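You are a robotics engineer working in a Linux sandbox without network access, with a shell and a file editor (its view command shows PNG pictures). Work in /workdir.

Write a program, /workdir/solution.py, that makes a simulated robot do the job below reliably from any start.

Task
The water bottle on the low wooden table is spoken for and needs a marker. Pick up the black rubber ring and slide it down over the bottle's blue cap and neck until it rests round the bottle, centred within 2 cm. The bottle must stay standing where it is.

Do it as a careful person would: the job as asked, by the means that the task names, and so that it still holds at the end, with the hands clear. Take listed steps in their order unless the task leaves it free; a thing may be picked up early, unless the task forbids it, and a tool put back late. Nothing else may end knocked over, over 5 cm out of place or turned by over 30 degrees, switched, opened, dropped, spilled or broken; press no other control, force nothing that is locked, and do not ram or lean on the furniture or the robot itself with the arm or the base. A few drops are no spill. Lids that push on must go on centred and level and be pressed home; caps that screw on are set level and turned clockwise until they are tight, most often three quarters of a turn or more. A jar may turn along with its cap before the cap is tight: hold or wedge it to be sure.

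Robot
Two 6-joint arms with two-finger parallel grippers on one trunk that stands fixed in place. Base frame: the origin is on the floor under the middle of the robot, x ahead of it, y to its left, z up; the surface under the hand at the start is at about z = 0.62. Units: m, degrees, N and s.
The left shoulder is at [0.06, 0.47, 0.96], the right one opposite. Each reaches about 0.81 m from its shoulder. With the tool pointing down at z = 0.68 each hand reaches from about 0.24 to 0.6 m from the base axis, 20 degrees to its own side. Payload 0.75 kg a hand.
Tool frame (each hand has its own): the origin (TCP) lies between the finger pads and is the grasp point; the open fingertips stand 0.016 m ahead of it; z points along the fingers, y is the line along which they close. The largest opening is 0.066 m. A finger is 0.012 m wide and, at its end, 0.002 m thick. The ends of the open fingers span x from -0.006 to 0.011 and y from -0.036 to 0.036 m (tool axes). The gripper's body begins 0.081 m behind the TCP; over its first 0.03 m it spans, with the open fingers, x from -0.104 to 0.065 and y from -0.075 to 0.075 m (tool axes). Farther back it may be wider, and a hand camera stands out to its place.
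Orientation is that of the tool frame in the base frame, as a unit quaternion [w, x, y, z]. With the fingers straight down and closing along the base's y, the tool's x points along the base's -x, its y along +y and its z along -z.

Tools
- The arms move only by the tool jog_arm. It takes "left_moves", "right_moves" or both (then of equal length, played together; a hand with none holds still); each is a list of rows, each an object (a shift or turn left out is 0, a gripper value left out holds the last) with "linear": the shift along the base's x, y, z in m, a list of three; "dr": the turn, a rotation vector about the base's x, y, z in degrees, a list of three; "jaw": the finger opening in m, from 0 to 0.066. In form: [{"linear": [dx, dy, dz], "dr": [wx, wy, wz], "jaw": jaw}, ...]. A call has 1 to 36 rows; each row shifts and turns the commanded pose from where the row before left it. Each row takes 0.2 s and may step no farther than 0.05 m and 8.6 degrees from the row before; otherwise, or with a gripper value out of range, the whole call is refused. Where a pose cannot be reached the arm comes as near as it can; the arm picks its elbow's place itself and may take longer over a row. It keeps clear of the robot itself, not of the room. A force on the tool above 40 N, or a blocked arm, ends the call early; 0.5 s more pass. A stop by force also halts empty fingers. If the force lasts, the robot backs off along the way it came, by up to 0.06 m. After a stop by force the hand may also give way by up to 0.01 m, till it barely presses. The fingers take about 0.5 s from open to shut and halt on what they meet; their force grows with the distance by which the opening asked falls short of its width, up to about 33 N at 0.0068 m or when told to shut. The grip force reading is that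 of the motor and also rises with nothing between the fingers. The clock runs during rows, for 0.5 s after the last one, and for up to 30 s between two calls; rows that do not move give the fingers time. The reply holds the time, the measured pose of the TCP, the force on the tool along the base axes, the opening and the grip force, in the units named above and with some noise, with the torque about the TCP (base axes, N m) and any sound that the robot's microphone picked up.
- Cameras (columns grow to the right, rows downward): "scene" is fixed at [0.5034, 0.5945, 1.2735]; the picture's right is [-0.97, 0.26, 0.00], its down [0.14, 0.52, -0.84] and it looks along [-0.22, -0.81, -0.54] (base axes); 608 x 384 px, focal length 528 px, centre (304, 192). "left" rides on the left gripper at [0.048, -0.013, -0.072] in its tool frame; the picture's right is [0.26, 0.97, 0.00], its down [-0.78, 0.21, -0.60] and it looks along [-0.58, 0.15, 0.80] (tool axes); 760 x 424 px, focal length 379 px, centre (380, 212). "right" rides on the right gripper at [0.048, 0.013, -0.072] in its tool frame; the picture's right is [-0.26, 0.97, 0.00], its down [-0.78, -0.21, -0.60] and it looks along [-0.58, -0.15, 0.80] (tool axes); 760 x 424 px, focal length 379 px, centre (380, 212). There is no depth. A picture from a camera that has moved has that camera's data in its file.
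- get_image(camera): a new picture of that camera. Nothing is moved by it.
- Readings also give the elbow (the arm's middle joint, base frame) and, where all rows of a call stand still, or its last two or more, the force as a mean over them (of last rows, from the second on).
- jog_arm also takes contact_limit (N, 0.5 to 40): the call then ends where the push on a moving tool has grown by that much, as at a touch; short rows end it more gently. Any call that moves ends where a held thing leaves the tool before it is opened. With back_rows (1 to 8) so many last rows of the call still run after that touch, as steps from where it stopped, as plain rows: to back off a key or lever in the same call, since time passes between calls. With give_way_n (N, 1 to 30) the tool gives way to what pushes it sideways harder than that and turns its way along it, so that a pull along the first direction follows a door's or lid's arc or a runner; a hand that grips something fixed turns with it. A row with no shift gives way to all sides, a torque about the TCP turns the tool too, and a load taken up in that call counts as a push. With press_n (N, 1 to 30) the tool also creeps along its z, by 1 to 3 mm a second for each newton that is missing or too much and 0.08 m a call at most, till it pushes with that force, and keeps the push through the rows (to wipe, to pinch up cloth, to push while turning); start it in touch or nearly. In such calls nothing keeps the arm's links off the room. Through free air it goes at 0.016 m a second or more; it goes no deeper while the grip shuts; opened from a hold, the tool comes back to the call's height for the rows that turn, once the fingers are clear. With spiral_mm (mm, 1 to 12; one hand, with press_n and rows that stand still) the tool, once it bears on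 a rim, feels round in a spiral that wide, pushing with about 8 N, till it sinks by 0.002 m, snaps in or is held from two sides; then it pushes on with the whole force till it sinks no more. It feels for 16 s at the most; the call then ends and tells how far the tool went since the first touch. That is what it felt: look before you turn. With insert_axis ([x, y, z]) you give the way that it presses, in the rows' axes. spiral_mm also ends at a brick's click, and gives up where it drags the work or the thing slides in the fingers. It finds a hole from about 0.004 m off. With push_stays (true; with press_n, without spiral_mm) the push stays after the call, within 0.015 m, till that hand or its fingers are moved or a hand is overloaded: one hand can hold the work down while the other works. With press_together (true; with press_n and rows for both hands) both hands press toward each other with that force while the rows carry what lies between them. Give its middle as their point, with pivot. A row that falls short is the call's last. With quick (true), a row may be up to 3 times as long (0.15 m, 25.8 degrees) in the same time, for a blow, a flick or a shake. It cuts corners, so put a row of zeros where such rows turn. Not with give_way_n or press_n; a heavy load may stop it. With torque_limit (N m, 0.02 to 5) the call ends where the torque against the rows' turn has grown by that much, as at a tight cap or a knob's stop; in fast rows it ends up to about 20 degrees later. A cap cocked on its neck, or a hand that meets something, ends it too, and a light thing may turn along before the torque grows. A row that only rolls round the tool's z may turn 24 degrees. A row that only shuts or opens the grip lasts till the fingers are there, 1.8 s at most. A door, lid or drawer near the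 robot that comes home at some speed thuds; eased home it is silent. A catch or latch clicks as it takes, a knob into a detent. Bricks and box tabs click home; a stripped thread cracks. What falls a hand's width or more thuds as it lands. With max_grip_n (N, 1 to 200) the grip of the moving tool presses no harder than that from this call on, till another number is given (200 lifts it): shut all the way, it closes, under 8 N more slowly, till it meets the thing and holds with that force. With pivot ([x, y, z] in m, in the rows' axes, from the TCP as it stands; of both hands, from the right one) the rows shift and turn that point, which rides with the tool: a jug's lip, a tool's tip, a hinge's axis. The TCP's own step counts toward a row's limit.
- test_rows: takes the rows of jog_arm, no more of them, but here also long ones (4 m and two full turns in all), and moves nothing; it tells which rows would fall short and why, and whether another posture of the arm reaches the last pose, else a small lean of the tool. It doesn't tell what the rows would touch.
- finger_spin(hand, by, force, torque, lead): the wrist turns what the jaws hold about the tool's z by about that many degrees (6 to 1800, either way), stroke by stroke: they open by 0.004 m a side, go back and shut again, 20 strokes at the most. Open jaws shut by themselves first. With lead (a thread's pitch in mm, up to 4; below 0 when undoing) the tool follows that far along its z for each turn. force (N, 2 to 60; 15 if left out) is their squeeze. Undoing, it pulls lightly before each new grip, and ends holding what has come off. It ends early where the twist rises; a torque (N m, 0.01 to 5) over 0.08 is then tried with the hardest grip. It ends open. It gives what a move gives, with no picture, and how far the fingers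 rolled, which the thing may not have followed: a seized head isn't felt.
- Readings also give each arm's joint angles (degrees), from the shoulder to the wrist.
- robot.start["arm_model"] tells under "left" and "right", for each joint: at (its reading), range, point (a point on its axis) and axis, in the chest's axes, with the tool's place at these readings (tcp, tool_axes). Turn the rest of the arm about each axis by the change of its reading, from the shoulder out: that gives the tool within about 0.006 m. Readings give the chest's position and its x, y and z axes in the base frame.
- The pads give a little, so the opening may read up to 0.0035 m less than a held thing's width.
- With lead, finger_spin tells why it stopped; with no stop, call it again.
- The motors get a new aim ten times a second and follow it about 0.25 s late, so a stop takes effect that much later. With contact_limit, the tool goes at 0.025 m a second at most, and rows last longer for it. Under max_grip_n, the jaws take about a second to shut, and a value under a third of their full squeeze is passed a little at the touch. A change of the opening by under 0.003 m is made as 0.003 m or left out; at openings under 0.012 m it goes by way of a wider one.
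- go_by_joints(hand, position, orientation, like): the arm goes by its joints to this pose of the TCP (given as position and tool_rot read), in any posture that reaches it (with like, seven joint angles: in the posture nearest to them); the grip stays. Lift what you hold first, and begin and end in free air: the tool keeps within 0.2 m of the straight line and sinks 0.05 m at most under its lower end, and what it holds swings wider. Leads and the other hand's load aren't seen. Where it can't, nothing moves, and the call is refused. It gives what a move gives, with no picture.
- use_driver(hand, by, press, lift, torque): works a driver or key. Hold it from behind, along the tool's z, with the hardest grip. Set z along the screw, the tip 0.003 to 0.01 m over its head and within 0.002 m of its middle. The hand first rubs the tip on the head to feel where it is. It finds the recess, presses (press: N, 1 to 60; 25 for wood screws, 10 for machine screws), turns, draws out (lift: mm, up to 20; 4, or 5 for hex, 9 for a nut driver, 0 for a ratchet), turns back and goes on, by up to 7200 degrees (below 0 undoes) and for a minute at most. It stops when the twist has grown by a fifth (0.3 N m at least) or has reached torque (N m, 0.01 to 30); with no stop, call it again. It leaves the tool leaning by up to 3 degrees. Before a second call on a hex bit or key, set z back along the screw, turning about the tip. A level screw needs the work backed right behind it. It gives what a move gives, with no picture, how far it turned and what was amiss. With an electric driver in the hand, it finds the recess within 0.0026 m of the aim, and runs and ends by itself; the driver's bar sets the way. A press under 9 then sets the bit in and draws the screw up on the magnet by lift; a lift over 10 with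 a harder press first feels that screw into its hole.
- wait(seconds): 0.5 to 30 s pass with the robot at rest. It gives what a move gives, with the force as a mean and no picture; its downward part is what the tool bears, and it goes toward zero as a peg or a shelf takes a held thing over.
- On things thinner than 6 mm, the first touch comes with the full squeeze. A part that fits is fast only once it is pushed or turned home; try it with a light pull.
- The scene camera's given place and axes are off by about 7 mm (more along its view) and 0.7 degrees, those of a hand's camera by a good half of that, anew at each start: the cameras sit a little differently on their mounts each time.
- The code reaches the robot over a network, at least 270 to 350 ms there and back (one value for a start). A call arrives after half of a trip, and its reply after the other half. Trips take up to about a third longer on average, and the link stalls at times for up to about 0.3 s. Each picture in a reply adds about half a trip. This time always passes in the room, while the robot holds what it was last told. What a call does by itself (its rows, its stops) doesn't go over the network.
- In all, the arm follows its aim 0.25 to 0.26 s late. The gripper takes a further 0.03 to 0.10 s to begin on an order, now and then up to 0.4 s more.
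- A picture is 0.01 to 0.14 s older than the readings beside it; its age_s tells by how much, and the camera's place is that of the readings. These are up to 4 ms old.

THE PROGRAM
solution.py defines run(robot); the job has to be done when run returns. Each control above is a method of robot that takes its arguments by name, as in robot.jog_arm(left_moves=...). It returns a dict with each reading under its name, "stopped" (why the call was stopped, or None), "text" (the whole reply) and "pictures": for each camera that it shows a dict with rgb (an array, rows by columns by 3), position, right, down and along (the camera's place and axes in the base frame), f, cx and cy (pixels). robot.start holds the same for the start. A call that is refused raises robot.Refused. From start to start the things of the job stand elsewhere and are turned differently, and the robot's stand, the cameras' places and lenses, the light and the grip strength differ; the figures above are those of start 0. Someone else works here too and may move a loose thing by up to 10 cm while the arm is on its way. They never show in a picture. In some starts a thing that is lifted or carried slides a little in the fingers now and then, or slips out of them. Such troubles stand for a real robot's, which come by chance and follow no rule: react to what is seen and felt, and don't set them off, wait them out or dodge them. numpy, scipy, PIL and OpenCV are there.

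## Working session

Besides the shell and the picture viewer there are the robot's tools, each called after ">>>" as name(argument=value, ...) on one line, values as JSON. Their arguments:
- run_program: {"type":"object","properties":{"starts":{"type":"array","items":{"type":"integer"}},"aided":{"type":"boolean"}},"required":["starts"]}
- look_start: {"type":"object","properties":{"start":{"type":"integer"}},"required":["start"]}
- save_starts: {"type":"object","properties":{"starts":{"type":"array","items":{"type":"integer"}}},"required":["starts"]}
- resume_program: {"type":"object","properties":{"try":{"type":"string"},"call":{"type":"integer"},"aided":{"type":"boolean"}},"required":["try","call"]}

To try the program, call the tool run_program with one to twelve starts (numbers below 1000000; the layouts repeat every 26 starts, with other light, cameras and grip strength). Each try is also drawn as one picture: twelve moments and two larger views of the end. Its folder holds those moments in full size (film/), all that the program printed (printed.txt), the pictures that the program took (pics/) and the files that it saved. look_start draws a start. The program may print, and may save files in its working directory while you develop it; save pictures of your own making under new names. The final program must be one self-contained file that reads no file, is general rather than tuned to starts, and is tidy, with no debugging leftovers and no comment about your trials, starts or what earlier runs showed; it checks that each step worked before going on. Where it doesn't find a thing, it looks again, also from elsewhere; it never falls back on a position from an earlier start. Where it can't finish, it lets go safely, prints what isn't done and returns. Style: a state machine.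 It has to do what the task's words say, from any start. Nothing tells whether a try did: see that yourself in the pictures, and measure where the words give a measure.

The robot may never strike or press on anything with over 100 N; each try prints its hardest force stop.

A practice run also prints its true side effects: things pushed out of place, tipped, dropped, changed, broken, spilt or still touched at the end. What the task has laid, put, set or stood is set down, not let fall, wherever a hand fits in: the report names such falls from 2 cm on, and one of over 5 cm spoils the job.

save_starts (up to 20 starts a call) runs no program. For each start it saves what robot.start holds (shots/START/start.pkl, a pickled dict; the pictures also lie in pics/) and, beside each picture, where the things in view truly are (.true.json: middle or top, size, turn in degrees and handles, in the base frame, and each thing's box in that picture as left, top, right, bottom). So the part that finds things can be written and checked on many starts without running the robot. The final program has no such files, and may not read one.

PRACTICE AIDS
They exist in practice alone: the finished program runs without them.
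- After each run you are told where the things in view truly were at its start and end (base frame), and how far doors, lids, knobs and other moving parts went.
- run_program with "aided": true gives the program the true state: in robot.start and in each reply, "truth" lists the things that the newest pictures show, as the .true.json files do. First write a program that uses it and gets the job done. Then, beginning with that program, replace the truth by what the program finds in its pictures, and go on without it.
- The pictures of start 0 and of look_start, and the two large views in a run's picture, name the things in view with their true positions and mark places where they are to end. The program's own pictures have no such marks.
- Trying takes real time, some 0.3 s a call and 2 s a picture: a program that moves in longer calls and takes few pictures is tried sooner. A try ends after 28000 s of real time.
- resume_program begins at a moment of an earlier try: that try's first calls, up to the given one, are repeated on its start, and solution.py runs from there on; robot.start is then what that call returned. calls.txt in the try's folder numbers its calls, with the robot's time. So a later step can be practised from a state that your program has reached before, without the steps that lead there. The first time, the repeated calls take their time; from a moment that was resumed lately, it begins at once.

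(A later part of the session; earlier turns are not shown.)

```bash
cd /workdir && cat src/a_base.py src/d_arm.py && cat dev/build.sh
```

```text
"""Put the black rubber ring on the water bottle, level and centred on its blue cap.

The job is a state machine (class Job). The scene camera tells roughly where the ring and the cap
are. All fine work is done from the hand camera, which sees fingertips, ring and cap in one picture,
so that the errors of the arm's readings drop out. The ring is taken by its wall, with one finger in
the hole, so that it stays round. Lengths are in m and angles in degrees.
"""
from collections import namedtuple
from functools import partial

import cv2
import numpy as np
from scipy import ndimage
from scipy.optimize import least_squares
from scipy.spatial.transform import Rotation

UP = np.array([0.0, 0.0, 1.0])
LEVEL = np.array([1.0, 1.0, 0.0])
TABLE_Z = 0.62

RING_RADIUS = 0.0154  # of the wall's centre line
RING_HALF = 0.0025  # half the wall's width and height
RING_CHAMFER = 0.0012
RING_Z = TABLE_Z + RING_HALF

CAP_Z = TABLE_Z + 0.225  # height of the cap's upper rim
CAP_TOP_RADIUS, CAP_SKIRT_RADIUS, CAP_HEIGHT, CAP_SIDES = 0.0143, 0.0153, 0.0077, 10
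CAP_CROWN = 0.0015  # of its middle over the rim
SEAT_HEIGHT = 0.0033  # of the ring's middle over the rim, when the ring comes to bear
RELEASE_GAP, RELEASE_PLAY = 0.0022, 0.0011  # a touch while the ring is held would rock the bottle under it

JAW_WIDE = 0.066
JAW_OPEN = 0.050
JAW_ASTRIDE = 0.030  # with the ring's wall between the fingers, one of them is in the middle of the hole
JAW_RELEASE = 0.016
GRIP_FORCE = 6.0  # N; a harder grip squeezes the wall out
LEAST_OPENING, MOST_OPENING = 0.0025, 0.010  # of fingers that hold the wall
TIP = np.array([0.0025, 0.0, 0.016])  # middle of the fingertips' ends, tool axes
GRASP_ASIDE = 0.0149  # from there to the middle of a ring that is held by its wall
TIP_HALF_WIDTH = 0.005
TIP_CLEARANCE = 0.001  # over the table, as the fingers close
TOUCH_FORCE = 3.0  # N, beyond what friction shows in free air
USUAL_FRICTION = 6.0  # N, as the arm creeps down at the cap's height

TRAVEL_Z = CAP_Z + 0.055  # fingertip height at which the hand passes over the bottle
HOVER = np.array([0.015, 0.0, -0.06])  # from a thing to the fingertips at the first close look, tool axes


def unit(v):
    return v / np.linalg.norm(v, axis=-1, keepdims=True)


def grid(*steps):
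    return np.stack(np.meshgrid(*steps), -1).reshape(-1, len(steps))


def turn(axis, degrees):
    """Rotation matrices about 'x', 'y' or 'z', one for each angle."""
    vector = np.multiply.outer(np.radians(degrees), np.eye(3)["xyz".index(axis)])
    return Rotation.from_rotvec(vector.reshape(-1, 3)).as_matrix().reshape(*np.shape(degrees), 3, 3)


def attitude(yaw, tilt):
    """Tool axes with the fingers down, their ends level, and tilted toward the heading yaw."""
    return turn("z", yaw) @ turn("y", 180.0 - np.asarray(tilt))


def angle_between(a, b):
    return np.degrees(np.arccos(np.clip(a @ b, -1, 1)))


def align(a, b):
    """The smallest rotation that takes direction a to direction b."""
    return Rotation.align_vectors(b, a)[0].as_matrix()


def rotation_vector(start, end):
    """The turn from one set of axes to another."""
    return Rotation.from_matrix(end @ start.T).as_rotvec(degrees=True)


def across(v, normal):
    """The part of v at right angles to the normal."""
    return v - normal * (v @ normal)


def frame(normal, y):
    """Axes whose z is the normal and whose y is as near to y as can be."""
    y = unit(across(y, normal))
    return np.column_stack([np.cross(y, normal), y, normal])




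# ------------------------------------------------------------------ moving an arm

class Setback(Exception):
    """A step did not work; the job goes back and tries again."""


class Arm:
    """An arm with its hand camera.

    Friction lets each joint stick anywhere within a band around its aim. So a joint that is to turn
    is aimed past the edge of that band, and one that is to rest is aimed at its middle.
    """

    BANDS = np.array([0.15, 1.05, 0.25, 0.15, 0.2, 0.05])  # half their widths
    LEAST_TURNS = np.array([0.025, 0.03, 0.06, 0.15, 0.15, 0.3])
    STILL = {"linear": [0.0, 0.0, 0.0]}

    def __init__(self, robot, side):
        self.robot, self.side = robot, side
        self.linkage = Linkage(robot.start, side)
        self.read(robot.start)
        self.aim, self.way = self.q, np.zeros(6)
        self.jaw = self.opening  # as last asked for
        view = View(robot.start["pictures"][side])
        self.camera = self.in_tool(view.origin)
        self.tips, self.tips_quality = TIP, 0.0  # tool axes, as the hand camera sees them
        self.learn_tips(view)

    def read(self, reply):
        """Take the joint angles, refined by the finer reading of the position."""
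        q = self.linkage.from_readings(reply[self.side + "_joint angles"])
        slopes = self.slopes(q, np.zeros(3))
        miss = reply[self.side + "_position"] - self.linkage.pose(q)[0]
        self.q = q + slopes.T @ np.linalg.solve(slopes @ slopes.T + 1e-6 * np.eye(3), miss)
        self.opening = reply[self.side + "_opening"]
        self.push = reply[self.side + "_ft_force"][2]  # upward on the tool, with the joints' friction

    def slopes(self, q, point):
        """How far a point of the tool moves for a degree of each joint."""
        places = [tcp + axes @ point for tcp, axes in map(self.linkage.pose, q + 0.01 * np.eye(7, 6))]
        return (np.array(places[:6]) - places[6]).T / 0.01

    @property
    def tcp(self):
        return self.linkage.pose(self.q)[0]

    @property
    def axes(self):
        return self.linkage.pose(self.q)[1]

    @property
    def tips_height(self):
        """Of the fingertips' lower corners."""
        return self.place(self.tips)[2] - TIP_HALF_WIDTH * abs(self.axes[2, 0])

    @property
    def holds_wall(self):
        return self.jaw == 0 and LEAST_OPENING < self.opening < MOST_OPENING

    def place(self, point):
        """Where a point that is given in the tool's axes is."""
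        return self.tcp + self.axes @ point

    def in_tool(self, place):
        return (place - self.tcp) @ self.axes

    def grasp_point(self, tilt):
        """Where the ring's middle belongs in the grip, in tool axes."""
        lower_corner = np.array([np.sign(tilt) * TIP_HALF_WIDTH, 0.0, 0.0])
        inward = lower_corner[0] * max(1 - abs(tilt) / 50, 0)
        from_corner = np.array([inward, 0.0, RING_HALF - TIP_CLEARANCE]) @ attitude(0, tilt)
        return self.linkage.grasp + self.tips - TIP + lower_corner + from_corner

    def look(self):
        view = View(self.robot.get_image(camera=self.side)["pictures"][self.side])
        view.turn_about(self.tcp, self.linkage.sag_at(self.tcp))
        return view

    def hidden(self, view, ring=None):
        return hidden_pixels(view, view.local(self.place(self.tips)), view.axes.T @ self.axes, self.opening, ring)

    def learn_tips(self, view):
        """Measure the open fingertips, and keep the result if no picture has shown them more clearly."""
        tips = locate_fingertips(view, self.place(TIP), self.axes, self.opening)
        if tips.quality > self.tips_quality:
            self.tips, self.tips_quality = self.in_tool(view.base(tips.centre)), tips.quality

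    def learn_sag(self, view, upright):
        """Correct the hand's attitude, and the view, by a direction in the picture that is truly upright."""
        if angle_between(view.axes @ upright, UP) < 10:
            change = align(view.axes @ upright, UP)
            self.correct_attitude(change)
            view.turn_about(self.tcp, change)

    def learn_heading(self, moved, drift):
        """Correct the hand's heading by how a thing at rest seemed to drift while the hand moved."""
        truly, seemingly = moved * LEVEL, (moved - drift) * LEVEL
        if np.linalg.norm(truly) > 0.02 and np.linalg.norm(drift * LEVEL) < 0.25 * np.linalg.norm(truly):
            self.correct_attitude(align(seemingly, truly))

    def correct_attitude(self, change):
        bearing = self.linkage.bearing(self.tcp)
        self.linkage.sag = turn("z", -bearing) @ change @ turn("z", bearing) @ self.linkage.sag

    def jog(self, rows):
        for first in range(0, len(rows), 36):
            reply = self.robot.jog_arm(**{self.side + "_moves": rows[first:first + 36]}, max_grip_n=GRIP_FORCE)
            self.read(reply)
            if reply["stopped"]:
                self.aim, self.way = self.q, np.zeros(6)
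                raise Setback(f"the {self.side} arm was stopped: {reply['stopped']}")

    def set_jaw(self, opening):
        self.jaw = opening
        self.jog([{"jaw": opening}] + [self.STILL] * 4)

    def follow(self, path, row_length):
        """Lead the joints along a list of angles, allowing for how far their load now holds them off."""
        load = self.aim - self.way * self.BANDS - self.q
        goal, rows, self.way = self.q, [], np.zeros(6)
        for q in np.clip(path, self.linkage.low, self.linkage.high):
            turns = np.abs(q - goal) > self.LEAST_TURNS
            self.way, goal = np.where(turns, np.sign(q - goal), self.way), np.where(turns, q, goal)
            aim = np.clip(goal + load + self.way * self.BANDS, self.linkage.low, self.linkage.high)
            (tcp, axes), (next_tcp, next_axes) = map(self.linkage.pose_as_read, (self.aim, aim))
            shift, twist = next_tcp - tcp, rotation_vector(axes, next_axes)
            parts = 1 + int(max(np.linalg.norm(shift) / row_length, np.linalg.norm(twist) / 8))
            rows += [{"linear": (shift / parts).tolist(), "dr": (twist / parts).tolist()}] * parts
            self.aim = aim
        self.jog(rows + [self.STILL])
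        if np.linalg.norm(self.linkage.pose(goal)[0] - self.linkage.pose(self.q)[0]) > 0.04:
            self.aim, self.way = self.q, np.zeros(6)
            raise Setback(f"the {self.side} arm fell short")

    def move(self, point, goal, axes, step=0.03):
        """Take a point of the tool to a goal in a straight line, while the tool turns to the given axes."""
        start, start_axes = self.place(point), self.axes
        end = self.linkage.joints(goal - axes @ point, axes)
        swing = (end[0] - end[5]) - (self.q[0] - self.q[5])
        rest = rotation_vector(turn("z", swing) @ start_axes, axes)
        count = 2 + int(1.5 * max(np.linalg.norm(goal - start) / step, (abs(swing) + np.linalg.norm(rest)) / 7))
        shares = 0.5 - 0.5 * np.cos(np.linspace(0, np.pi, count + 1)[1:, None])
        all_axes = (Rotation.from_rotvec(shares * rest, degrees=True).as_matrix()
                    @ turn("z", shares[:, 0] * swing) @ start_axes)
        self.follow(self.linkage.joints(start + shares * (goal - start) - all_axes @ point, all_axes), 1.2 * step)

    def nudge(self, point, goal, gain=0.7, slack=0.0):
        """A short move with the wrist at rest. The shoulder sets the height; it won't turn back for a trifle.

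        Nor does it turn if the point is too high by less than the slack.
        """
        slopes, miss = self.slopes(self.q, point)[:, :3], goal - self.place(point)
        turns = gain * np.linalg.solve(slopes, miss)
        rise = miss[2] - slopes[2, 2] * turns[2]
        turns[1] = 0 if -slack < rise < 0.003 else rise / slopes[2, 1]
        self.follow([self.q + np.r_[turns, 0, 0, 0]], 0.008)

    def step(self, point, goal, axes):
        """Move or nudge, as the distance asks."""
        if np.linalg.norm(goal - self.place(point)) > 0.011:
            self.move(point, goal, axes, step=0.015)
        else:
            self.nudge(point, goal)

    def rest(self):
        """Aim every joint at the middle of its band, so that none of them slips on."""
        self.follow([self.q], 0.008)

    def rise(self, point, height):
        """By the shoulder alone, raise a point of the tool above a height."""
        for _ in range(7):
            place = self.place(point)
            if place[2] > height:
                return
            self.nudge(point, np.append(place[:2], height + 0.005), gain=0)
        raise Setback(f"the {self.side} hand does not rise")

    def shoulder_line(self, point):
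        """The way that the shoulder alone raises a point of the tool, for each unit of height."""
        slope = self.slopes(self.q, point)[:, 1]
        return slope / slope[2]

    def bend(self):
        """A nearly straight arm reads its shoulder's friction as a large force, so bend it by the elbow alone."""
        room = (TRAVEL_Z - 0.01 - self.place(TIP)[2]) / self.slopes(self.q, TIP)[2, 2]
        angle = min(30 - self.q[2], room)
        if angle > 2:
            self.follow(self.q + np.outer([0.5, 0.75, 1.0], [0, 0, angle, 0, 0, 0]), 0.015)

    def park(self):
        """Stand high up at the arm's own side, out of the other arm's way and of the scene camera's view."""
        goal = np.array([0.33, 0.84 * self.linkage.outward, 0.97])
        if np.linalg.norm(self.place(TIP) - goal) > 0.03:
            self.move(TIP, goal, attitude(self.linkage.bearing(goal), 0), step=0.04)
#!/bin/sh
cd /workdir
cat src/a_base.py src/b_see.py src/c_plan.py src/d_arm.py src/e_job.py > solution.py
[ -n "$1" ] && cat dev/dbg.py >> solution.py
[ "$1" = fault ] && cat dev/fault.py >> solution.py
python3 -c "import solution" && rm -rf __pycache__ log.txt
```

```bash
cd /workdir && cat src/b_see.py
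```

```text
# ------------------------------------------------------------------ finding things in pictures

class View:
    """A picture with its camera. Points called local are in the camera's axes."""

    def __init__(self, picture):
        self.rgb = np.asarray(picture["rgb"], np.float32)
        self.origin = np.array(picture["position"], float)
        self.axes = Rotation.from_matrix(
            np.column_stack([picture["right"], picture["down"], picture["along"]])).as_matrix()
        self.focal = picture["f"]
        self.centre = np.array([picture["cx"], picture["cy"]]) - 0.5

    def turn_about(self, pivot, rotation):
        self.origin = pivot + rotation @ (self.origin - pivot)
        self.axes = rotation @ self.axes

    def local(self, points):
        return (points - self.origin) @ self.axes

    def base(self, local):
        return self.origin + local @ self.axes.T

    def pixels(self, local):
        return local[..., :2] / np.maximum(local[..., 2:], 1e-3) * self.focal + self.centre

    def ray(self, pixel):
        return np.append((pixel - self.centre) / self.focal, 1.0)

    def on_level(self, pixel, z):
        """Where a pixel's ray meets the height z, or None."""
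        way = self.axes @ self.ray(pixel)
        distance = (z - self.origin[2]) / way[2] if way[2] < 0 else -1
        return self.origin + distance * way if distance > 0 else None

    def sample(self, image, pixels):
        """An image's values at a grid of pixels, and which of these lie inside the picture."""
        inside = ((pixels >= 0) & (pixels <= np.array(image.shape[1::-1]) - 1)).all(-1)
        pixels = np.clip(pixels, -10, 1e4).astype(np.float32)
        return cv2.remap(image, pixels[..., 0], pixels[..., 1], cv2.INTER_CUBIC), inside

    def shows(self, pixels, hidden):
        """Which of a list of pixels are not hidden."""
        return self.sample(hidden, pixels[None])[0][0] < 0.5


MAP_STEP = 0.0015
MAP = np.stack(np.meshgrid(np.arange(0.12, 0.78, MAP_STEP), np.arange(-0.6, 0.7, MAP_STEP), RING_Z,
                           indexing="ij"), -1)[:, :, 0]


def table_map(view):
    """The picture as seen straight down on the table, and which parts of that the camera sees."""
    return view.sample(view.rgb, view.pixels(view.local(MAP)))


def find_ring(view, least_score=1.05):
    """The place on the table of a black circle of the ring's size, lighter inside and out, or None."""
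    top, seen = table_map(view)
    light = np.where(seen, np.log(np.clip(top[..., 0], 0, 255) + 12), np.nan).astype(np.float32)
    darkest = cv2.erode(np.where(seen, light, 9), np.ones((3, 3), np.uint8))

    def shifted(image, radius, angle):
        offset = np.round(radius / MAP_STEP * np.array([np.cos(angle), np.sin(angle)])).astype(int)
        return np.roll(image, -offset, (0, 1))

    total, count = np.zeros(seen.shape), np.zeros(seen.shape)
    for angle in np.linspace(0, 2 * np.pi, 20, endpoint=False):
        around = np.minimum(shifted(light, 0.0235, angle), shifted(light, 0.006, angle))
        contrast = np.clip(around - shifted(darkest, RING_RADIUS, angle), -0.3, 1.2)
        total += np.nan_to_num(contrast)
        count += np.isfinite(contrast)
    score = ndimage.uniform_filter(total / np.maximum(count, 11), 3)
    best = np.unravel_index(score.argmax(), score.shape)
    return MAP[best].copy() if score[best] > least_score else None


def is_blue(colours):
    red, green, blue = np.moveaxis(colours, -1, 0)
    return (blue - red > np.minimum(0.25 * (blue + red) + 5, 60)) & (blue > 0.9 * green)


def shows_cap(view, place, hidden):
    """Whether the picture has the cap's colour around a place on its top, as far as that is not hidden."""
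    steps = np.linspace(-0.009, 0.009, 13)
    pixels = view.pixels(view.local(place + grid(steps, steps, [0])[None]))
    colours, inside = view.sample(view.rgb, pixels)
    seen = inside & view.shows(pixels[0], hidden)
    return (is_blue(colours) & seen).sum() >= 0.4 * seen.sum()


def find_cap(view):
    """The place of the cap: a blue spot of its size at its height, with a pale neck below. Or None."""
    labels, _ = ndimage.label(ndimage.binary_opening(is_blue(cv2.GaussianBlur(view.rgb, (0, 0), 0.8))))
    found = []
    for number, box in enumerate(ndimage.find_objects(labels), 1):
        rows, columns = np.nonzero(labels[box] == number)
        pixel = np.array([columns.mean() + box[1].start, rows.mean() + box[0].start])
        place = view.on_level(pixel, CAP_Z - 0.002)
        if place is None or not (0.15 < place[0] < 0.8 and abs(place[1]) < 0.7):
            continue
        radius = CAP_TOP_RADIUS * view.focal / view.local(place)[2]
        size = len(rows) / (np.pi * radius ** 2 * unit(view.origin - place)[2])
        body = place - np.linspace(0.03, 0.09, 7)[None, :, None] * UP
        colours, inside = view.sample(view.rgb, view.pixels(view.local(body)))
        pale = (colours[..., 2] > 0.8 * colours[..., 0]) & (colours.min(-1) > 70)
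        if 0.45 < size < 2.2:
            found.append((abs(np.log(size)) + 1.5 * (inside & ~pale).mean(), place))
    misfit, place = min(found, key=lambda option: option[0], default=(np.inf, None))
    return np.array([place[0], place[1], CAP_Z]) if misfit < 1.4 else None


def find_free_spots(view, ring):
    """Spots between the two arms that the picture shows to be bare table for 6 cm around."""
    top, seen = table_map(view)
    from_ring = np.linalg.norm(MAP - ring, axis=-1)
    beside_ring = seen & (from_ring > 0.035) & (from_ring < 0.06)
    if not beside_ring.any():
        return []
    tone = np.log(np.clip(cv2.blur(top, (3, 3)), 0, 255) + 10)
    tone -= np.median(tone[beside_ring], 0)
    wood = seen & (np.abs(tone.mean(-1)) < 0.45) & (np.abs(tone[..., 0] - tone[..., 1]) < 0.11)
    wood &= np.abs(tone[..., 0] - tone[..., 2]) < 0.3
    free = ndimage.distance_transform_edt(wood | (from_ring < 0.035)) * MAP_STEP > 0.06
    free &= (np.abs(MAP[..., 1]) < 0.3) & (MAP[..., 0] > 0.25) & (MAP[..., 0] < 0.52) & (from_ring > 0.04)
    return list(MAP[::14, ::14][free[::14, ::14]])


# ------------------------------------------------------------------ measuring ring, cap and fingertips

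# A fitted thing, in the camera's axes. Quality is the share of its outline that the picture bears out.
Fit = namedtuple("Fit", "centre normal shape quality", defaults=((), 0.0))

# How firmly a fit keeps to its start, in pixels per unit: the normal's tilts about x and y, the shape's
# numbers, the centre's height along the normal, its depth in the picture, and the common bias of all edges.
Stiffness = namedtuple("Stiffness", "tilts shape height depth bias", defaults=(1e4, 0, 0, 1))
RING_LYING = Stiffness(tilts=20)
RING_HELD = Stiffness(tilts=20, depth=2000)
RING_LOOSE = Stiffness(tilts=2)
CAP_FAR = Stiffness(tilts=30, shape=1, height=400, bias=30)
CAP_NEAR = Stiffness(tilts=1000, shape=1, height=400, bias=30)
CAP_COVERED = Stiffness(tilts=1e5, shape=100, height=1e4, bias=30)
FINGERS = Stiffness(tilts=60, shape=1e6, bias=30)

RING_SECTION = np.array([(a * r, b * h) for a in (-1, 1) for b in (-1, 1) for r, h in
                         ((RING_HALF, RING_HALF - RING_CHAMFER), (RING_HALF - RING_CHAMFER, RING_HALF))])
RING_SPOKES = np.linspace(0, 2 * np.pi, 80, endpoint=False)
FINGER_EDGES = np.array([[(0.0099, 0.0127, -0.025), (0.005, 0.0016, 0)], [(0.005, 0, 0), (-0.005, 0, 0)],
                         [(-0.005, 0, 0), (-0.0138, 0.0023, -0.025)]])  # from the middle of a finger's end
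RIGHT = np.array([1.0, 0.0, 0.0])  # in the picture
EDGE_STEP, EDGE_SIDE = 0.25, 8  # pixels between samples across an edge; samples to either side of it


def outward_normals(tangents, points):
    normals = unit(tangents[:, ::-1] * [1, -1])
    return normals * np.sign(((points - points.mean(0)) * normals).sum())


def ring_outline(view, centre, axes):
    """Pixels of the ring's outer and inner edge, and their normals, which point away from the rubber."""
    spokes = np.column_stack([np.cos(RING_SPOKES), np.sin(RING_SPOKES)]) @ axes[:, :2].T
    middle = view.pixels(centre + RING_RADIUS * spokes)
    normals = outward_normals(np.roll(middle, -1, 0) - np.roll(middle, 1, 0), middle)
    corners = view.pixels(centre + spokes[:, None] * (RING_RADIUS + RING_SECTION[:, :1])
                          + RING_SECTION[:, 1:] * axes[:, 2])
    reach, each = (corners * normals[:, None]).sum(2), np.arange(len(spokes))
    return np.r_[corners[each, reach.argmax(1)], corners[each, reach.argmin(1)]], np.r_[normals, -normals]


def cap_outline(view, centre, axes, phase):
    """Pixels of the cap's upper rim, then of its lower rim, with their outward normals."""
    angles = phase + np.arange(CAP_SIDES + 1) * 2 * np.pi / CAP_SIDES
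    spokes = np.column_stack([np.cos(angles), np.sin(angles)]) @ axes[:, :2].T
    side, share = np.repeat(np.arange(CAP_SIDES), 6), np.tile(np.linspace(0.12, 0.88, 6), CAP_SIDES)[:, None]
    points, normals = [], []
    for radius, depth in ((CAP_TOP_RADIUS, 0), (CAP_SKIRT_RADIUS, CAP_HEIGHT)):
        corners = view.pixels(centre - depth * axes[:, 2] + radius * spokes)
        tangents = corners[side + 1] - corners[side]
        points.append(corners[side] + share * tangents)
        normals.append(outward_normals(tangents, points[-1]))
    return np.concatenate(points), np.concatenate(normals)


def finger_outline(view, centre, axes, opening):
    """Pixels of the edges of both fingers near their ends, with their outward normals."""
    points, normals = [], []
    for side in (-1, 1):
        for start, end in view.pixels(centre + ((FINGER_EDGES + [0, opening / 2, 0]) * [1, side, 1]) @ axes.T):
            points.append(np.linspace(start, end, 16)[2:-2])
            normals.append(np.tile(side * unit((end - start)[::-1] * [-1, 1]), (12, 1)))
    return np.concatenate(points), np.concatenate(normals)


def best_centre(view, image, centre, points, normals, shifts):
    """Of an outline's shifted centres, the one at which the image rises most from inside to outside."""
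    centres = centre + shifts
    scales = (centre[2] / centres[:, 2])[:, None, None]
    moved = view.pixels(centres)[:, None] + scales * (points - view.pixels(centre))
    (outer, seen), (inner, _) = (view.sample(image, moved + k * normals) for k in (3, -3))
    return centres[np.nansum(np.clip(outer - inner, -0.2, 0.5) * seen, 1).argmax()]


def nearest_edges(view, image, points, normals, reach, strength):
    """The strongest edge along each normal: its pixel, its strength, and the values before and behind it."""
    steps = np.arange(-reach - EDGE_SIDE * EDGE_STEP, reach + EDGE_SIDE * EDGE_STEP + 0.01, EDGE_STEP)
    values, inside = view.sample(image, points[:, None] + steps[:, None] * normals[:, None])
    score = strength(np.gradient(values, EDGE_STEP, axis=1))
    each, at = np.arange(len(points)), score[:, EDGE_SIDE:-EDGE_SIDE].argmax(1) + EDGE_SIDE
    before, peak, after = (score[each, at + k] for k in (-2, 0, 2))
    finer = np.clip((before - after) / np.minimum(before - 2 * peak + after, -1e-6), -2, 2) * EDGE_STEP
    edges = points + (steps[at] + finer)[:, None] * normals
    return edges, peak * inside.all(1), values[each, at - EDGE_SIDE], values[each, at + EDGE_SIDE]


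def fit_outline(outline, edges_of, start, reaches, stiffness, y_axis=RIGHT):
    """Fit a centre, a normal and a shape to edges, searching ever closer to the outline."""
    axes = frame(start.normal, y_axis)

    def pose(x):
        return x[:3], axes @ Rotation.from_rotvec([x[3], x[4], 0]).as_matrix(), *x[6:]

    def misfit(x):
        gaps = (((outline(*pose(x))[0] - edges) * normals).sum(1) + x[5])[usable]
        return np.r_[gaps / np.sqrt(1 + np.abs(gaps) / max(0.4, reach / 8)),
                     stiffness.height * (x[:3] - start.centre) @ start.normal,
                     stiffness.depth * (x[2] - start.centre[2]), x[3:5] * stiffness.tilts,
                     stiffness.bias * x[5], (x[6:] - start.shape) * stiffness.shape]

    x = np.r_[start.centre, 0, 0, 0, start.shape]
    scales = [0.001] * 3 + [0.02, 0.02, 0.5] + [0.02] * len(start.shape)
    for reach in reaches:
        points, normals = outline(*pose(x))
        edges, usable = edges_of(points, normals, reach)
        if usable.sum() < 12:
            return start._replace(quality=0.0)
        x = least_squares(misfit, x, x_scale=scales, max_nfev=15).x
    borne_out = (np.abs(misfit(x)[:usable.sum()]) < 0.55).sum() / len(usable)
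    return Fit(x[:3], pose(x)[1][:, 2], x[6:], borne_out)


def hidden_pixels(view, tips, axes, opening, ring):
    """The pixels that the fingers and the ring, if given, cover, and a few more. All is in the camera's axes."""
    hidden = np.zeros(view.rgb.shape[:2], np.uint8)
    if ring is not None:
        rubber = ring_outline(view, ring.centre, frame(ring.normal, RIGHT))[0]
        cv2.fillPoly(hidden, [np.round(edge).astype(np.int32) for edge in np.split(rubber, 2)], 1)
    corners = np.concatenate([FINGER_EDGES[0], FINGER_EDGES[2]])
    corners[[0, 3]] += corners[[0, 3]] - corners[[1, 2]]
    for side in (-1, 1):
        finger = view.pixels(tips + ((corners + [0, opening / 2, 0]) * [1, side, 1]) @ axes.T)
        cv2.fillPoly(hidden, [np.round(finger).astype(np.int32)], 1)
    return cv2.dilate(hidden, np.ones((7, 7), np.uint8)).astype(np.float32)


def fit_ring(view, start, hidden, reaches, stiffness):
    """Measure the ring where it is not hidden. Only that part of it counts for the quality."""
    image = cv2.GaussianBlur(view.rgb.max(2), (0, 0), 0.6)

    def edges_of(points, normals, reach):
        edges, peak, rubber, beyond = nearest_edges(view, image, points, normals, reach, lambda slope: slope)
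        return edges, (peak > 8) & (rubber < 110) & (beyond > 1.3 * rubber + 25) & view.shows(edges, hidden)

    ring = fit_outline(partial(ring_outline, view), edges_of, start, reaches, stiffness)
    shown = view.shows(ring_outline(view, ring.centre, frame(ring.normal, RIGHT))[0], hidden).mean()
    return ring._replace(quality=ring.quality / max(shown, 0.5))


def fit_cap(view, start, hidden, stiffness):
    """Measure the cap where it is not hidden. Its shape is the turn of its corners."""
    image = cv2.GaussianBlur(view.rgb, (0, 0), 0.6)
    upper = np.arange(12 * CAP_SIDES) < 6 * CAP_SIDES

    def strength(slope):
        right_way = np.where(upper[:, None], slope[..., 2] < slope[..., 0], slope.sum(2) > 0)
        return np.linalg.norm(slope, axis=2) * right_way

    def edges_of(points, normals, reach):
        edges, peak, within, beyond = nearest_edges(view, image, points, normals, reach, strength)
        skirt_shows = ((points - np.roll(points, len(points) // 2, 0)) * normals).sum(1) > 1.5
        usable = np.where(upper, within[:, 2] > within[:, 0] + 12, skirt_shows & (beyond[:, 0] > 80))
        return edges, usable & (peak > 6) & view.shows(edges, hidden)

    return fit_outline(partial(cap_outline, view), edges_of, start, (6, 4, 2), stiffness)


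def locate_cap(view, expected, within, hidden, stiffness):
    """Search for the cap around the place where it is expected, and measure it."""
    red, _, blue = np.moveaxis(cv2.GaussianBlur(view.rgb, (0, 0), 1.5), -1, 0)
    not_blue = np.where(hidden > 0.5, np.nan, -np.clip((blue - red) / (blue + red + 40), 0, 1))
    centre, normal, steps = view.local(expected), view.axes.T @ UP, np.linspace(-within, within, 55)
    points, normals = (part[:6 * CAP_SIDES] for part in cap_outline(view, centre, frame(normal, RIGHT), 0))
    centre = best_centre(view, not_blue, centre, points, normals, grid(steps, steps, [0]) @ view.axes)
    fits = [fit_cap(view, Fit(centre, normal, [phase]), hidden, stiffness)
            for phase in np.arange(3) * 2 * np.pi / (3 * CAP_SIDES)]
    return max(fits, key=lambda fit: fit.quality)


def locate_seated_ring(view, seat, hidden):
    """Measure the ring on the cap, where it lies level or hangs over the rim to some side."""
    headings = turn("z", np.arange(0, 360, 45)) @ [1.0, 0.0, 0.0]
    poses = [(seat, UP)] + [(seat + out * heading - down * UP, unit(UP + slope * heading)) for heading in headings
                            for out, down, slope in ((0.004, 0.002, 0.5), (0.010, 0.007, 1.5))]
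    fits = [fit_ring(view, Fit(view.local(centre), view.axes.T @ normal), hidden, (14, 8, 4, 2), RING_LOOSE)
            for centre, normal in poses]
    return max(fits, key=lambda fit: fit.quality - 0.003 * angle_between(view.axes @ fit.normal, UP))


def locate_fingertips(view, expected, axes, opening):
    """Search for the middle of the open fingertips' ends, and measure it."""
    image = cv2.GaussianBlur(view.rgb.max(2), (0, 0), 0.6)
    centre, axes, steps = view.local(expected), view.axes.T @ axes, np.linspace(-0.019, 0.019, 29)
    centre = best_centre(view, np.log(image + 10), centre, *finger_outline(view, centre, axes, opening),
                         grid(steps, steps, steps))

    def edges_of(points, normals, reach):
        edges, peak = nearest_edges(view, image, points, normals, reach, lambda slope: slope)[:2]
        return edges, peak > 6

    return fit_outline(partial(finger_outline, view), edges_of, Fit(centre, axes[:, 2], [opening]),
                       (8, 5, 3, 2), FINGERS, axes[:, 1])
```

```bash
cd /workdir && cat src/c_plan.py && cat dev/dbg.py && cat dev/wl.sh dev/lg.sh
```

```text
# ------------------------------------------------------------------ kinematics and planning

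class Linkage:
    """An arm's kinematics. Joints: pan, shoulder, elbow (0 is straight), roll, pitch, twist."""

    FLANGE = np.array([[0.0, 0.0, 1.0], [0.0, 1.0, 0.0], [-1.0, 0.0, 0.0]])
    READINGS = [0, 1, 3, 4, 5, 6]
    LEAST_BEND = 18.0
    LEAST_MARGINS = np.array([3.0, 2.5, 8.0, 5.0, 3.0, 5.0])
    WANTED_MARGINS = np.array([12.0, 6.0, 30.0, 15.0, 12.0, 15.0])

    def __init__(self, start, side):
        model = start["arm_model"][side]
        points = np.array(model["point"])
        shoulder, elbow, wrist = points[1], points[3], points[5]
        self.shoulder = shoulder + start["chest position"]
        self.upper = np.linalg.norm(elbow - shoulder)
        self.fore = np.linalg.norm(wrist - elbow)
        self.hand = np.linalg.norm(model["tcp"] - wrist)
        self.outward = 1 if side == "left" else -1
        self.grasp = TIP - [0, self.outward * GRASP_ASIDE, 0]  # on the camera's side, where the fingers hide least
        self.signs = np.array([-1, 1, 1, -1, 1, -1]) if side == "left" else np.ones(6)
        self.sag = np.eye(3)  # from the hand as read to the true hand, for an arm that points ahead
        now = self.joints(model["tcp"] + np.array(start["chest position"]), np.transpose(model["tool_axes"]))
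        crank = now[1] - model["at"][1]
        self.zero = np.array([0, crank, -crank, 0, 0, 0])
        limits = np.array(model["range"])[self.READINGS] + self.zero[:, None]
        self.low = np.maximum(limits[:, 0] + 0.1, [-120, -60, self.LEAST_BEND, -120, 11, -170])
        self.high = np.minimum(limits[:, 1] - 0.1, [120, 120, 150, 120, 122, 170])

    def from_readings(self, angles):
        return np.array(angles)[self.READINGS] * self.signs + self.zero

    def bearing(self, point):
        """The heading from the shoulder to a point."""
        return np.degrees(np.arctan2(point[..., 1] - self.shoulder[1], point[..., 0] - self.shoulder[0]))

    def sag_at(self, tcp):
        """The rotation from the hand as read to the true hand."""
        bearing = self.bearing(tcp)
        return turn("z", bearing) @ self.sag @ turn("z", -bearing)

    def pose_as_read(self, q):
        forearm = turn("z", q[0]) @ turn("y", q[1] + q[2] - 90)
        axes = forearm @ turn("x", q[3]) @ turn("y", q[4]) @ turn("x", q[5]) @ self.FLANGE
        return self.elbow(q) + self.fore * forearm[:, 0] + self.hand * axes[:, 2], axes

    def pose(self, q):
        """Position and true axes of the tool."""
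        tcp, axes = self.pose_as_read(q)
        return tcp, self.sag_at(tcp) @ axes

    def elbow(self, q):
        pan, lean = np.radians(q[..., 0]), np.radians(q[..., 1])
        way = np.stack([np.cos(pan) * np.sin(lean), np.sin(pan) * np.sin(lean), np.cos(lean)], -1)
        return self.shoulder + self.upper * way

    def joints(self, tcp, axes):
        """Joint angles for one or many tool poses. Toward a pose that is out of reach, the arm points."""
        axes = np.swapaxes(self.sag_at(tcp), -1, -2) @ axes
        x, y, z = np.moveaxis(tcp - self.hand * axes[..., 2] - self.shoulder, -1, 0)
        cosine = (x * x + y * y + z * z - self.upper ** 2 - self.fore ** 2) / (2 * self.upper * self.fore)
        bend = np.arccos(np.clip(cosine, -1, np.cos(np.radians(self.LEAST_BEND))))
        lean = np.arctan2(np.hypot(x, y), z) - np.arctan2(
            self.fore * np.sin(bend), self.upper + self.fore * np.cos(bend))
        pan, lean, bend = np.degrees([np.arctan2(y, x), lean, bend])
        m = turn("y", 90 - lean - bend) @ turn("z", -pan) @ axes @ self.FLANGE.T
        wrist = np.degrees([np.arctan2(m[..., 1, 0], -m[..., 2, 0]), np.arccos(np.clip(m[..., 0, 0], -1, 1)),
                            np.arctan2(m[..., 0, 1], m[..., 0, 2])])
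        return np.stack([pan, lean, bend, *wrist], -1)

    def ease(self, q):
        """1 or more where all joints are well within their ranges, 0 where one of them only just is."""
        margins = np.minimum(q - self.low, self.high - q)
        return ((margins - self.LEAST_MARGINS) / (self.WANTED_MARGINS - self.LEAST_MARGINS)).min(-1)

    def reaches(self, ring, axes):
        """A little more lenient than the planner, so that a plan is not dropped for a trifle."""
        return self.ease(self.joints(ring - axes @ self.grasp, axes)) > -0.15


# Balls that cover the left hand (tool x, y, z, radius), the forearm (share of its length, radius)
# and the bottle (depth under the cap's rim, radius).
HAND_BALLS = np.array(
    [(0.055, -0.015, -0.080, 0.015), (-0.080, 0, -0.108, 0.034), (-0.045, 0, -0.120, 0.025),
     (0, 0, -0.085, 0.033), (0, 0, -0.120, 0.038), (0, 0, -0.160, 0.043), (0, 0, -0.200, 0.040)]
    + [(x, side * y, z, r) for side in (-1, 1) for x, y, z, r in
       [(0, 0.030, -0.005, 0.016), (0.014, 0.045, -0.045, 0.020), (-0.014, 0.045, -0.045, 0.020),
        (0, 0.032, -0.085, 0.030), (0.008, 0.062, -0.085, 0.022), (-0.008, 0.062, -0.085, 0.022)]])
FOREARM_BALLS = np.array([(0.12, 0.036), (0.25, 0.036), (0.38, 0.036), (0.52, 0.030), (0.68, 0.026)])
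BOTTLE_BALLS = np.array([(0.010, 0.018), (0.030, 0.018), (0.050, 0.021), (0.070, 0.026), (0.090, 0.030),
                         (0.115, 0.031), (0.140, 0.031), (0.165, 0.031), (0.190, 0.031), (0.215, 0.031)])
PLATE_FRONT, PLATE_Z = 0.18, (0.78, 0.84)  # the robot's mounting plate

TILTS = np.arange(-40.0, 41.0, 2.5)
SWINGS = np.arange(-150.0, 151.0, 15.0)  # headings of the tool, counted from the arm's bearing
STANDOFFS = np.array([0.0, 0.05, 0.10])  # how far from the bottle the way down begins
RELAY_COST = 4.5
IMPOSSIBLE = 1000.0

Approach = namedtuple("Approach", "cost yaw tilt top")
Plan = namedtuple("Plan", "cost side pick spot put")


def pose_margins(linkage, ring, axes, cap):
    """For many poses: the joints' ease and the arm's distances from the bottle and from the plate."""
    tcp = ring - axes @ linkage.grasp
    q = linkage.joints(tcp, axes)
    wrist = (tcp - linkage.hand * axes[..., 2])[..., None, :]
    hand = tcp[..., None, :] + (HAND_BALLS[:, :3] * [1, linkage.outward, 1]) @ np.swapaxes(axes, -1, -2)
    balls = np.concatenate([hand, wrist + FOREARM_BALLS[:, :1] * (linkage.elbow(q)[..., None, :] - wrist)], -2)
    radii = np.r_[HAND_BALLS[:, 3], FOREARM_BALLS[:, 1]]
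    x, y, z = np.moveaxis(balls, -1, 0)
    aside = (x - cap[0]) ** 2 + (y - cap[1]) ** 2
    bottle = np.min([np.sqrt(aside + (z - CAP_Z + depth) ** 2) - r for depth, r in BOTTLE_BALLS], 0)
    plate = np.hypot(np.maximum(x - PLATE_FRONT, 0), z - np.clip(z, *PLATE_Z))
    return linkage.ease(q), (bottle - radii).min(-1), (plate - radii).min(-1)


def shortfall(value, least, wanted):
    """A cost that is 0 from the wanted value on, 1 at the least value and forbidding below that."""
    return np.clip((wanted - value) / (wanted - least), 0, None) ** 2 + IMPOSSIBLE * (value < least)


def table_approaches(linkage, spot, cap, swings=SWINGS, tilts=TILTS):
    """For each tilt, the best way down to a spot on the table."""
    yaws = linkage.bearing(spot) + swings
    axes = attitude(*np.meshgrid(yaws, tilts))[:, :, None, None]
    hover = spot + axes @ HOVER
    top = hover + STANDOFFS[:, None, None] * unit((spot - cap) * LEVEL)
    top[..., 2] = TRAVEL_Z
    low = spot + np.array([[0.0], [0.5]]) * (hover - spot)
    high = hover + np.linspace(0, 1, 6)[:, None] * (top - hover)
    joint, bottle, plate = (np.minimum(a.min(-1), b.min(-1)) for a, b in zip(
        pose_margins(linkage, low, axes, cap), pose_margins(linkage, high, axes, cap)))
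    cost = (3 * shortfall(joint, 0.0, 1.0) + 14 * shortfall(bottle, 0.0, 0.05) + 3 * shortfall(plate, 0.02, 0.05)
            + (tilts[:, None, None] / 25) ** 2 + (tilts[:, None, None] / 32) ** 8
            + (swings[:, None] / 100) ** 2 + 4 * STANDOFFS)
    best = [np.unravel_index(c.argmin(), c.shape) for c in cost]
    return [Approach(cost[i, j, k], yaws[j], tilts[i], top[i, j, k, 0]) for i, (j, k) in enumerate(best)]


def cap_approaches(linkage, cap, tilts=TILTS):
    """For each tilt, the best heading with which to come down on the cap."""
    yaws = linkage.bearing(cap) + SWINGS
    axes = attitude(*np.meshgrid(yaws, tilts))[:, :, None]
    ends = cap + axes @ HOVER * np.array([[1.0], [0.0], [0.0]]) + axes[..., 0] * np.array([[0.0], [0.02], [-0.01]])
    ends[..., 2] = TRAVEL_Z, CAP_Z, CAP_Z
    joint, _, plate = (m.min(-1) for m in pose_margins(linkage, ends, axes, cap))
    cost = (5 * shortfall(joint, 0.0, 1.0) + 3 * shortfall(plate, 0.02, 0.05)
            + (np.maximum(tilts, 0)[:, None] / 12) ** 2 + (SWINGS / 100) ** 2)
    return [Approach(cost[i, j], yaws[j], tilts[i], ends[i, j, 0]) for i, j in enumerate(cost.argmin(1))]


def best_pair(picks, puts):
    """The ring stays level only if it is put down with the tilt that it was picked up with."""
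    return min(((a.cost + b.cost, a, b) for a, b in zip(picks, puts)), key=lambda option: option[0])


def make_plan(linkages, ring, cap, free_spots):
    """The easiest next move: to the cap, or first to a free spot from which the cap is easier. Or None.

    Its cost is counted from that of the easiest pick, which no plan can avoid.
    """
    picks = {side: table_approaches(linkage, ring, cap) for side, linkage in linkages.items()}
    puts = {side: cap_approaches(linkage, cap) for side, linkage in linkages.items()}
    plans = []
    for side in linkages:
        cost, pick, put = best_pair(picks[side], puts[side])
        plans.append(Plan(cost, side, pick, None, put))
    easiest_pick = min(pick.cost for side in linkages for pick in picks[side])
    if min(plan.cost for plan in plans) > easiest_pick + RELAY_COST:
        for spot in sorted(free_spots, key=lambda spot: np.linalg.norm(spot - ring))[::1 + len(free_spots) // 60]:
            ways = {side: table_approaches(linkage, spot, cap, SWINGS[8:13:2]) for side, linkage in linkages.items()}
            onward = min(best_pair(ways[side], puts[side])[0] for side in linkages)
            for side in linkages:
                cost, pick, put = best_pair(picks[side], ways[side])
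                cost += onward - min(put.cost / 2, 1) + RELAY_COST + np.linalg.norm(spot - ring)
                plans.append(Plan(cost, side, pick, spot, put))
    plan = min(plans, key=lambda plan: plan.cost)
    return plan._replace(cost=plan.cost - easiest_pick) if plan.cost < IMPOSSIBLE else None


# ---- development wrapper
np.set_printoptions(precision=2, suppress=True, linewidth=220)
_log = open('log.txt', 'w'); _print = print
def print(*a, **k):
    _print(*a, file=_log, flush=True)
    t = ' '.join(map(str, a))
    if not t.startswith((' ', '==', 'end', 'The ring rests')) or 'RELEASE' in t or 'SEATED' in t or 'HEADING' in t or 'plan' in t[:8]: _print(t[:170] if 'plan' not in t[:8] else t[:0] + '   plan ' + _short(a[-1]))
def _short(p): return 'None' if p is None else f'{p.side} c{p.cost:.1f} yaw {p.pick.yaw:.0f} tilt {p.pick.tilt} spot {p.spot}'
class _Spy:
    def __init__(s, r): s._r = r; s.last = dict(r.start); s.n = 0
    def __getattr__(s, k):
        a = getattr(s._r, k)
        if k in ('jog_arm', 'get_image', 'wait'):
            def f(**kw):
                r = a(**kw); s.n += 1; s.last.update(r); return r
            return f
        return a
def _tr():
    o = ''
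    for t in SPY.last.get('truth', []):
        if 'ring' in t['name']: o += f" ring{t['centre']} t{t['tilt']}"
        if 'bottle' in t['name']: o += f" bot{t['centre'][:2]} t{t['tilt']}"
    return o
def _wrap(cls, name, after=None, before=None):
    f = getattr(cls, name) if cls else globals()[name]
    def g(*a, **k):
        if before: before(*a, **k)
        r = f(*a, **k)
        if after: after(r, *a, **k)
        return r
    g.__name__ = name
    setattr(cls, name, g) if cls else globals().__setitem__(name, g)
for _n in 'get_ready survey search choose approach close_in grip lift set_down carry lower release verify withdraw recover give_up choose_spot centre check orient'.split():
    if hasattr(Job, _n): _wrap(Job, _n, before=lambda *a, _n=_n, **k: print(f'== {_n} #{SPY.n} t={SPY.last["clock"]}', _tr()))
def _fol(r, s, path, *a):
    q = path[-1]; e = s.linkage.pose(s.q)[0] - s.linkage.pose(q)[0]
    print(f'   mv #{SPY.n} {s.side[0]} n{len(path)} to', s.place(TIP) * 1000, 'err', e * 1000, 'dq', s.q - q, 'load', s.aim - s.q - s.way * s.BANDS, 'F', SPY.last[s.side + '_ft_force'], f'e{s.linkage.ease(s.q):.2f} op {s.opening*1000:.1f}')
_wrap(Arm, 'follow', _fol)
def _fit(tag):
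    def f(r, view, *a, **k):
      if not _inside[0]: print(f'   {tag} #{SPY.n}', r.centre * 1000, 'base', view.base(r.centre) * 1000, 'n', np.degrees(view.axes @ r.normal)[:2], f'q {r.quality:.2f}', _tr())
    return f
_wrap(None, 'fit_ring', _fit('ring')); _wrap(None, 'locate_fingertips', _fit('tips'))
_lc, _fc, _inside = locate_cap, fit_cap, [False]
def locate_cap(view, *a, **k):
    _inside[0] = True; r = _lc(view, *a, **k); _inside[0] = False; _fit('CAP')(r, view); return r
def fit_cap(view, *a, **k):
    r = _fc(view, *a, **k)
    if not _inside[0]: _fit('cap')(r, view)
    return r
_wrap(None, 'make_plan', lambda r, L, ring, cap, *a, **k: print('   plan', ring * 1000, cap * 1000, r))
_wrap(Arm, 'learn_sag', lambda r, s, *a: print('      sag', Rotation.from_matrix(s.linkage.sag).as_rotvec(degrees=True)))
_wrap(Arm, 'learn_heading', lambda r, s, *a: print('   HEADING', np.array(a).ravel() * 1000, Rotation.from_matrix(s.linkage.sag).as_rotvec(degrees=True)))
_wrap(Arm, 'set_jaw', lambda r, s, *o: print('   jaw', o, s.opening, SPY.last[s.side + '_grasp_force'], _tr()))
def _sr(r, view, seat, *a): print('   SEATED', (view.base(r.centre) - seat) @ attitude(JOB.plan.put.yaw, 0) * 1000, f'q {r.quality:.2f}', _tr())
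_ls = locate_seated_ring
def locate_seated_ring(*a):
    _inside[0] = True; r = _ls(*a); _inside[0] = False; _sr(r, *a); return r
def _st(s, point, goal, *a, **k): print('   step', (goal - s.place(point)) * 1000)
_wrap(Arm, 'step', before=_st)
_wrap(Job, 'approach', lambda r, s: print('   offset', s.offset * 1000))
_wrap(Job, 'release', before=lambda s: print('   RELEASE miss', (s.arm.place(s.held_at) - s.seat) * 1000, 'checks', s.checks, f'protr {1000 * (s.arm.place(s.held_at)[2] - s.arm.tips_height):.1f} op {s.arm.opening}', '#', SPY.n))
import pickle
def _save(s):
    d = {k: v for k, v in vars(s).items() if k not in ('robot', 'arms', 'arm', 'lookouts')}
    d['plan'] = [tuple(x) if isinstance(x, tuple) else x for x in s.plan]; d['held'] = tuple(s.held)
    d['_arm'] = {k: v for k, v in vars(s.arm).items() if k not in ('robot', 'linkage')}; d['_link'] = vars(s.arm.linkage)
    pickle.dump(d, open(f'state_{SPY.n}.pkl', 'wb'))
_wrap(Job, 'release', before=lambda s: s.held is not None and _save(s))
def restore(robot, blob):
    global SPY, JOB
    SPY = _Spy(robot); d = pickle.loads(blob); JOB = j = Job.__new__(Job)
    j.arm = a = Arm.__new__(Arm); vars(a).update(d.pop('_arm')); a.linkage = Linkage.__new__(Linkage); vars(a.linkage).update(d.pop('_link'))
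    vars(j).update(d); j.robot = a.robot = SPY; j.arms = {a.side: a}; j.held = Fit(*j.held)
    j.plan = Plan(*[Approach(*x) if isinstance(x, tuple) else x for x in j.plan]); SPY.last.setdefault('clock', 0)
    return j
def run(robot):
    global SPY, JOB
    SPY = _Spy(robot)
    JOB = Job(SPY); JOB.run()
    print('end', SPY.n, SPY.last['clock'], _tr())
grep -E "^==|^   (ring|CAP|cap|jaw|hand|RELEASE|sighted)" runs/$1_start$2/log.txt | sed -n '/== grip/,$p' | grep -v "^== \(centre\|seat\|lift\|lower\|carry\|sight\)" | sed -E 's/^   (ring|CAP|cap) (#[0-9]+) \[[^]]*\] base/\1 \2/; s/ bot\[.*\] t/ b/; s/  +/ /g; s/ t=[0-9.]+//; s/sh .* q/q/' | cut -c1-140
#!/bin/sh
# lg.sh run from-pattern lines
grep -v "^      sag" /workdir/runs/$1/log.txt | grep -m${4:-1} -A ${3:-30} "$2" | sed -e 's/\[ */[/g; s/  */ /g; s/ bot\[.*//' | cut -c1-${W:-170}
```

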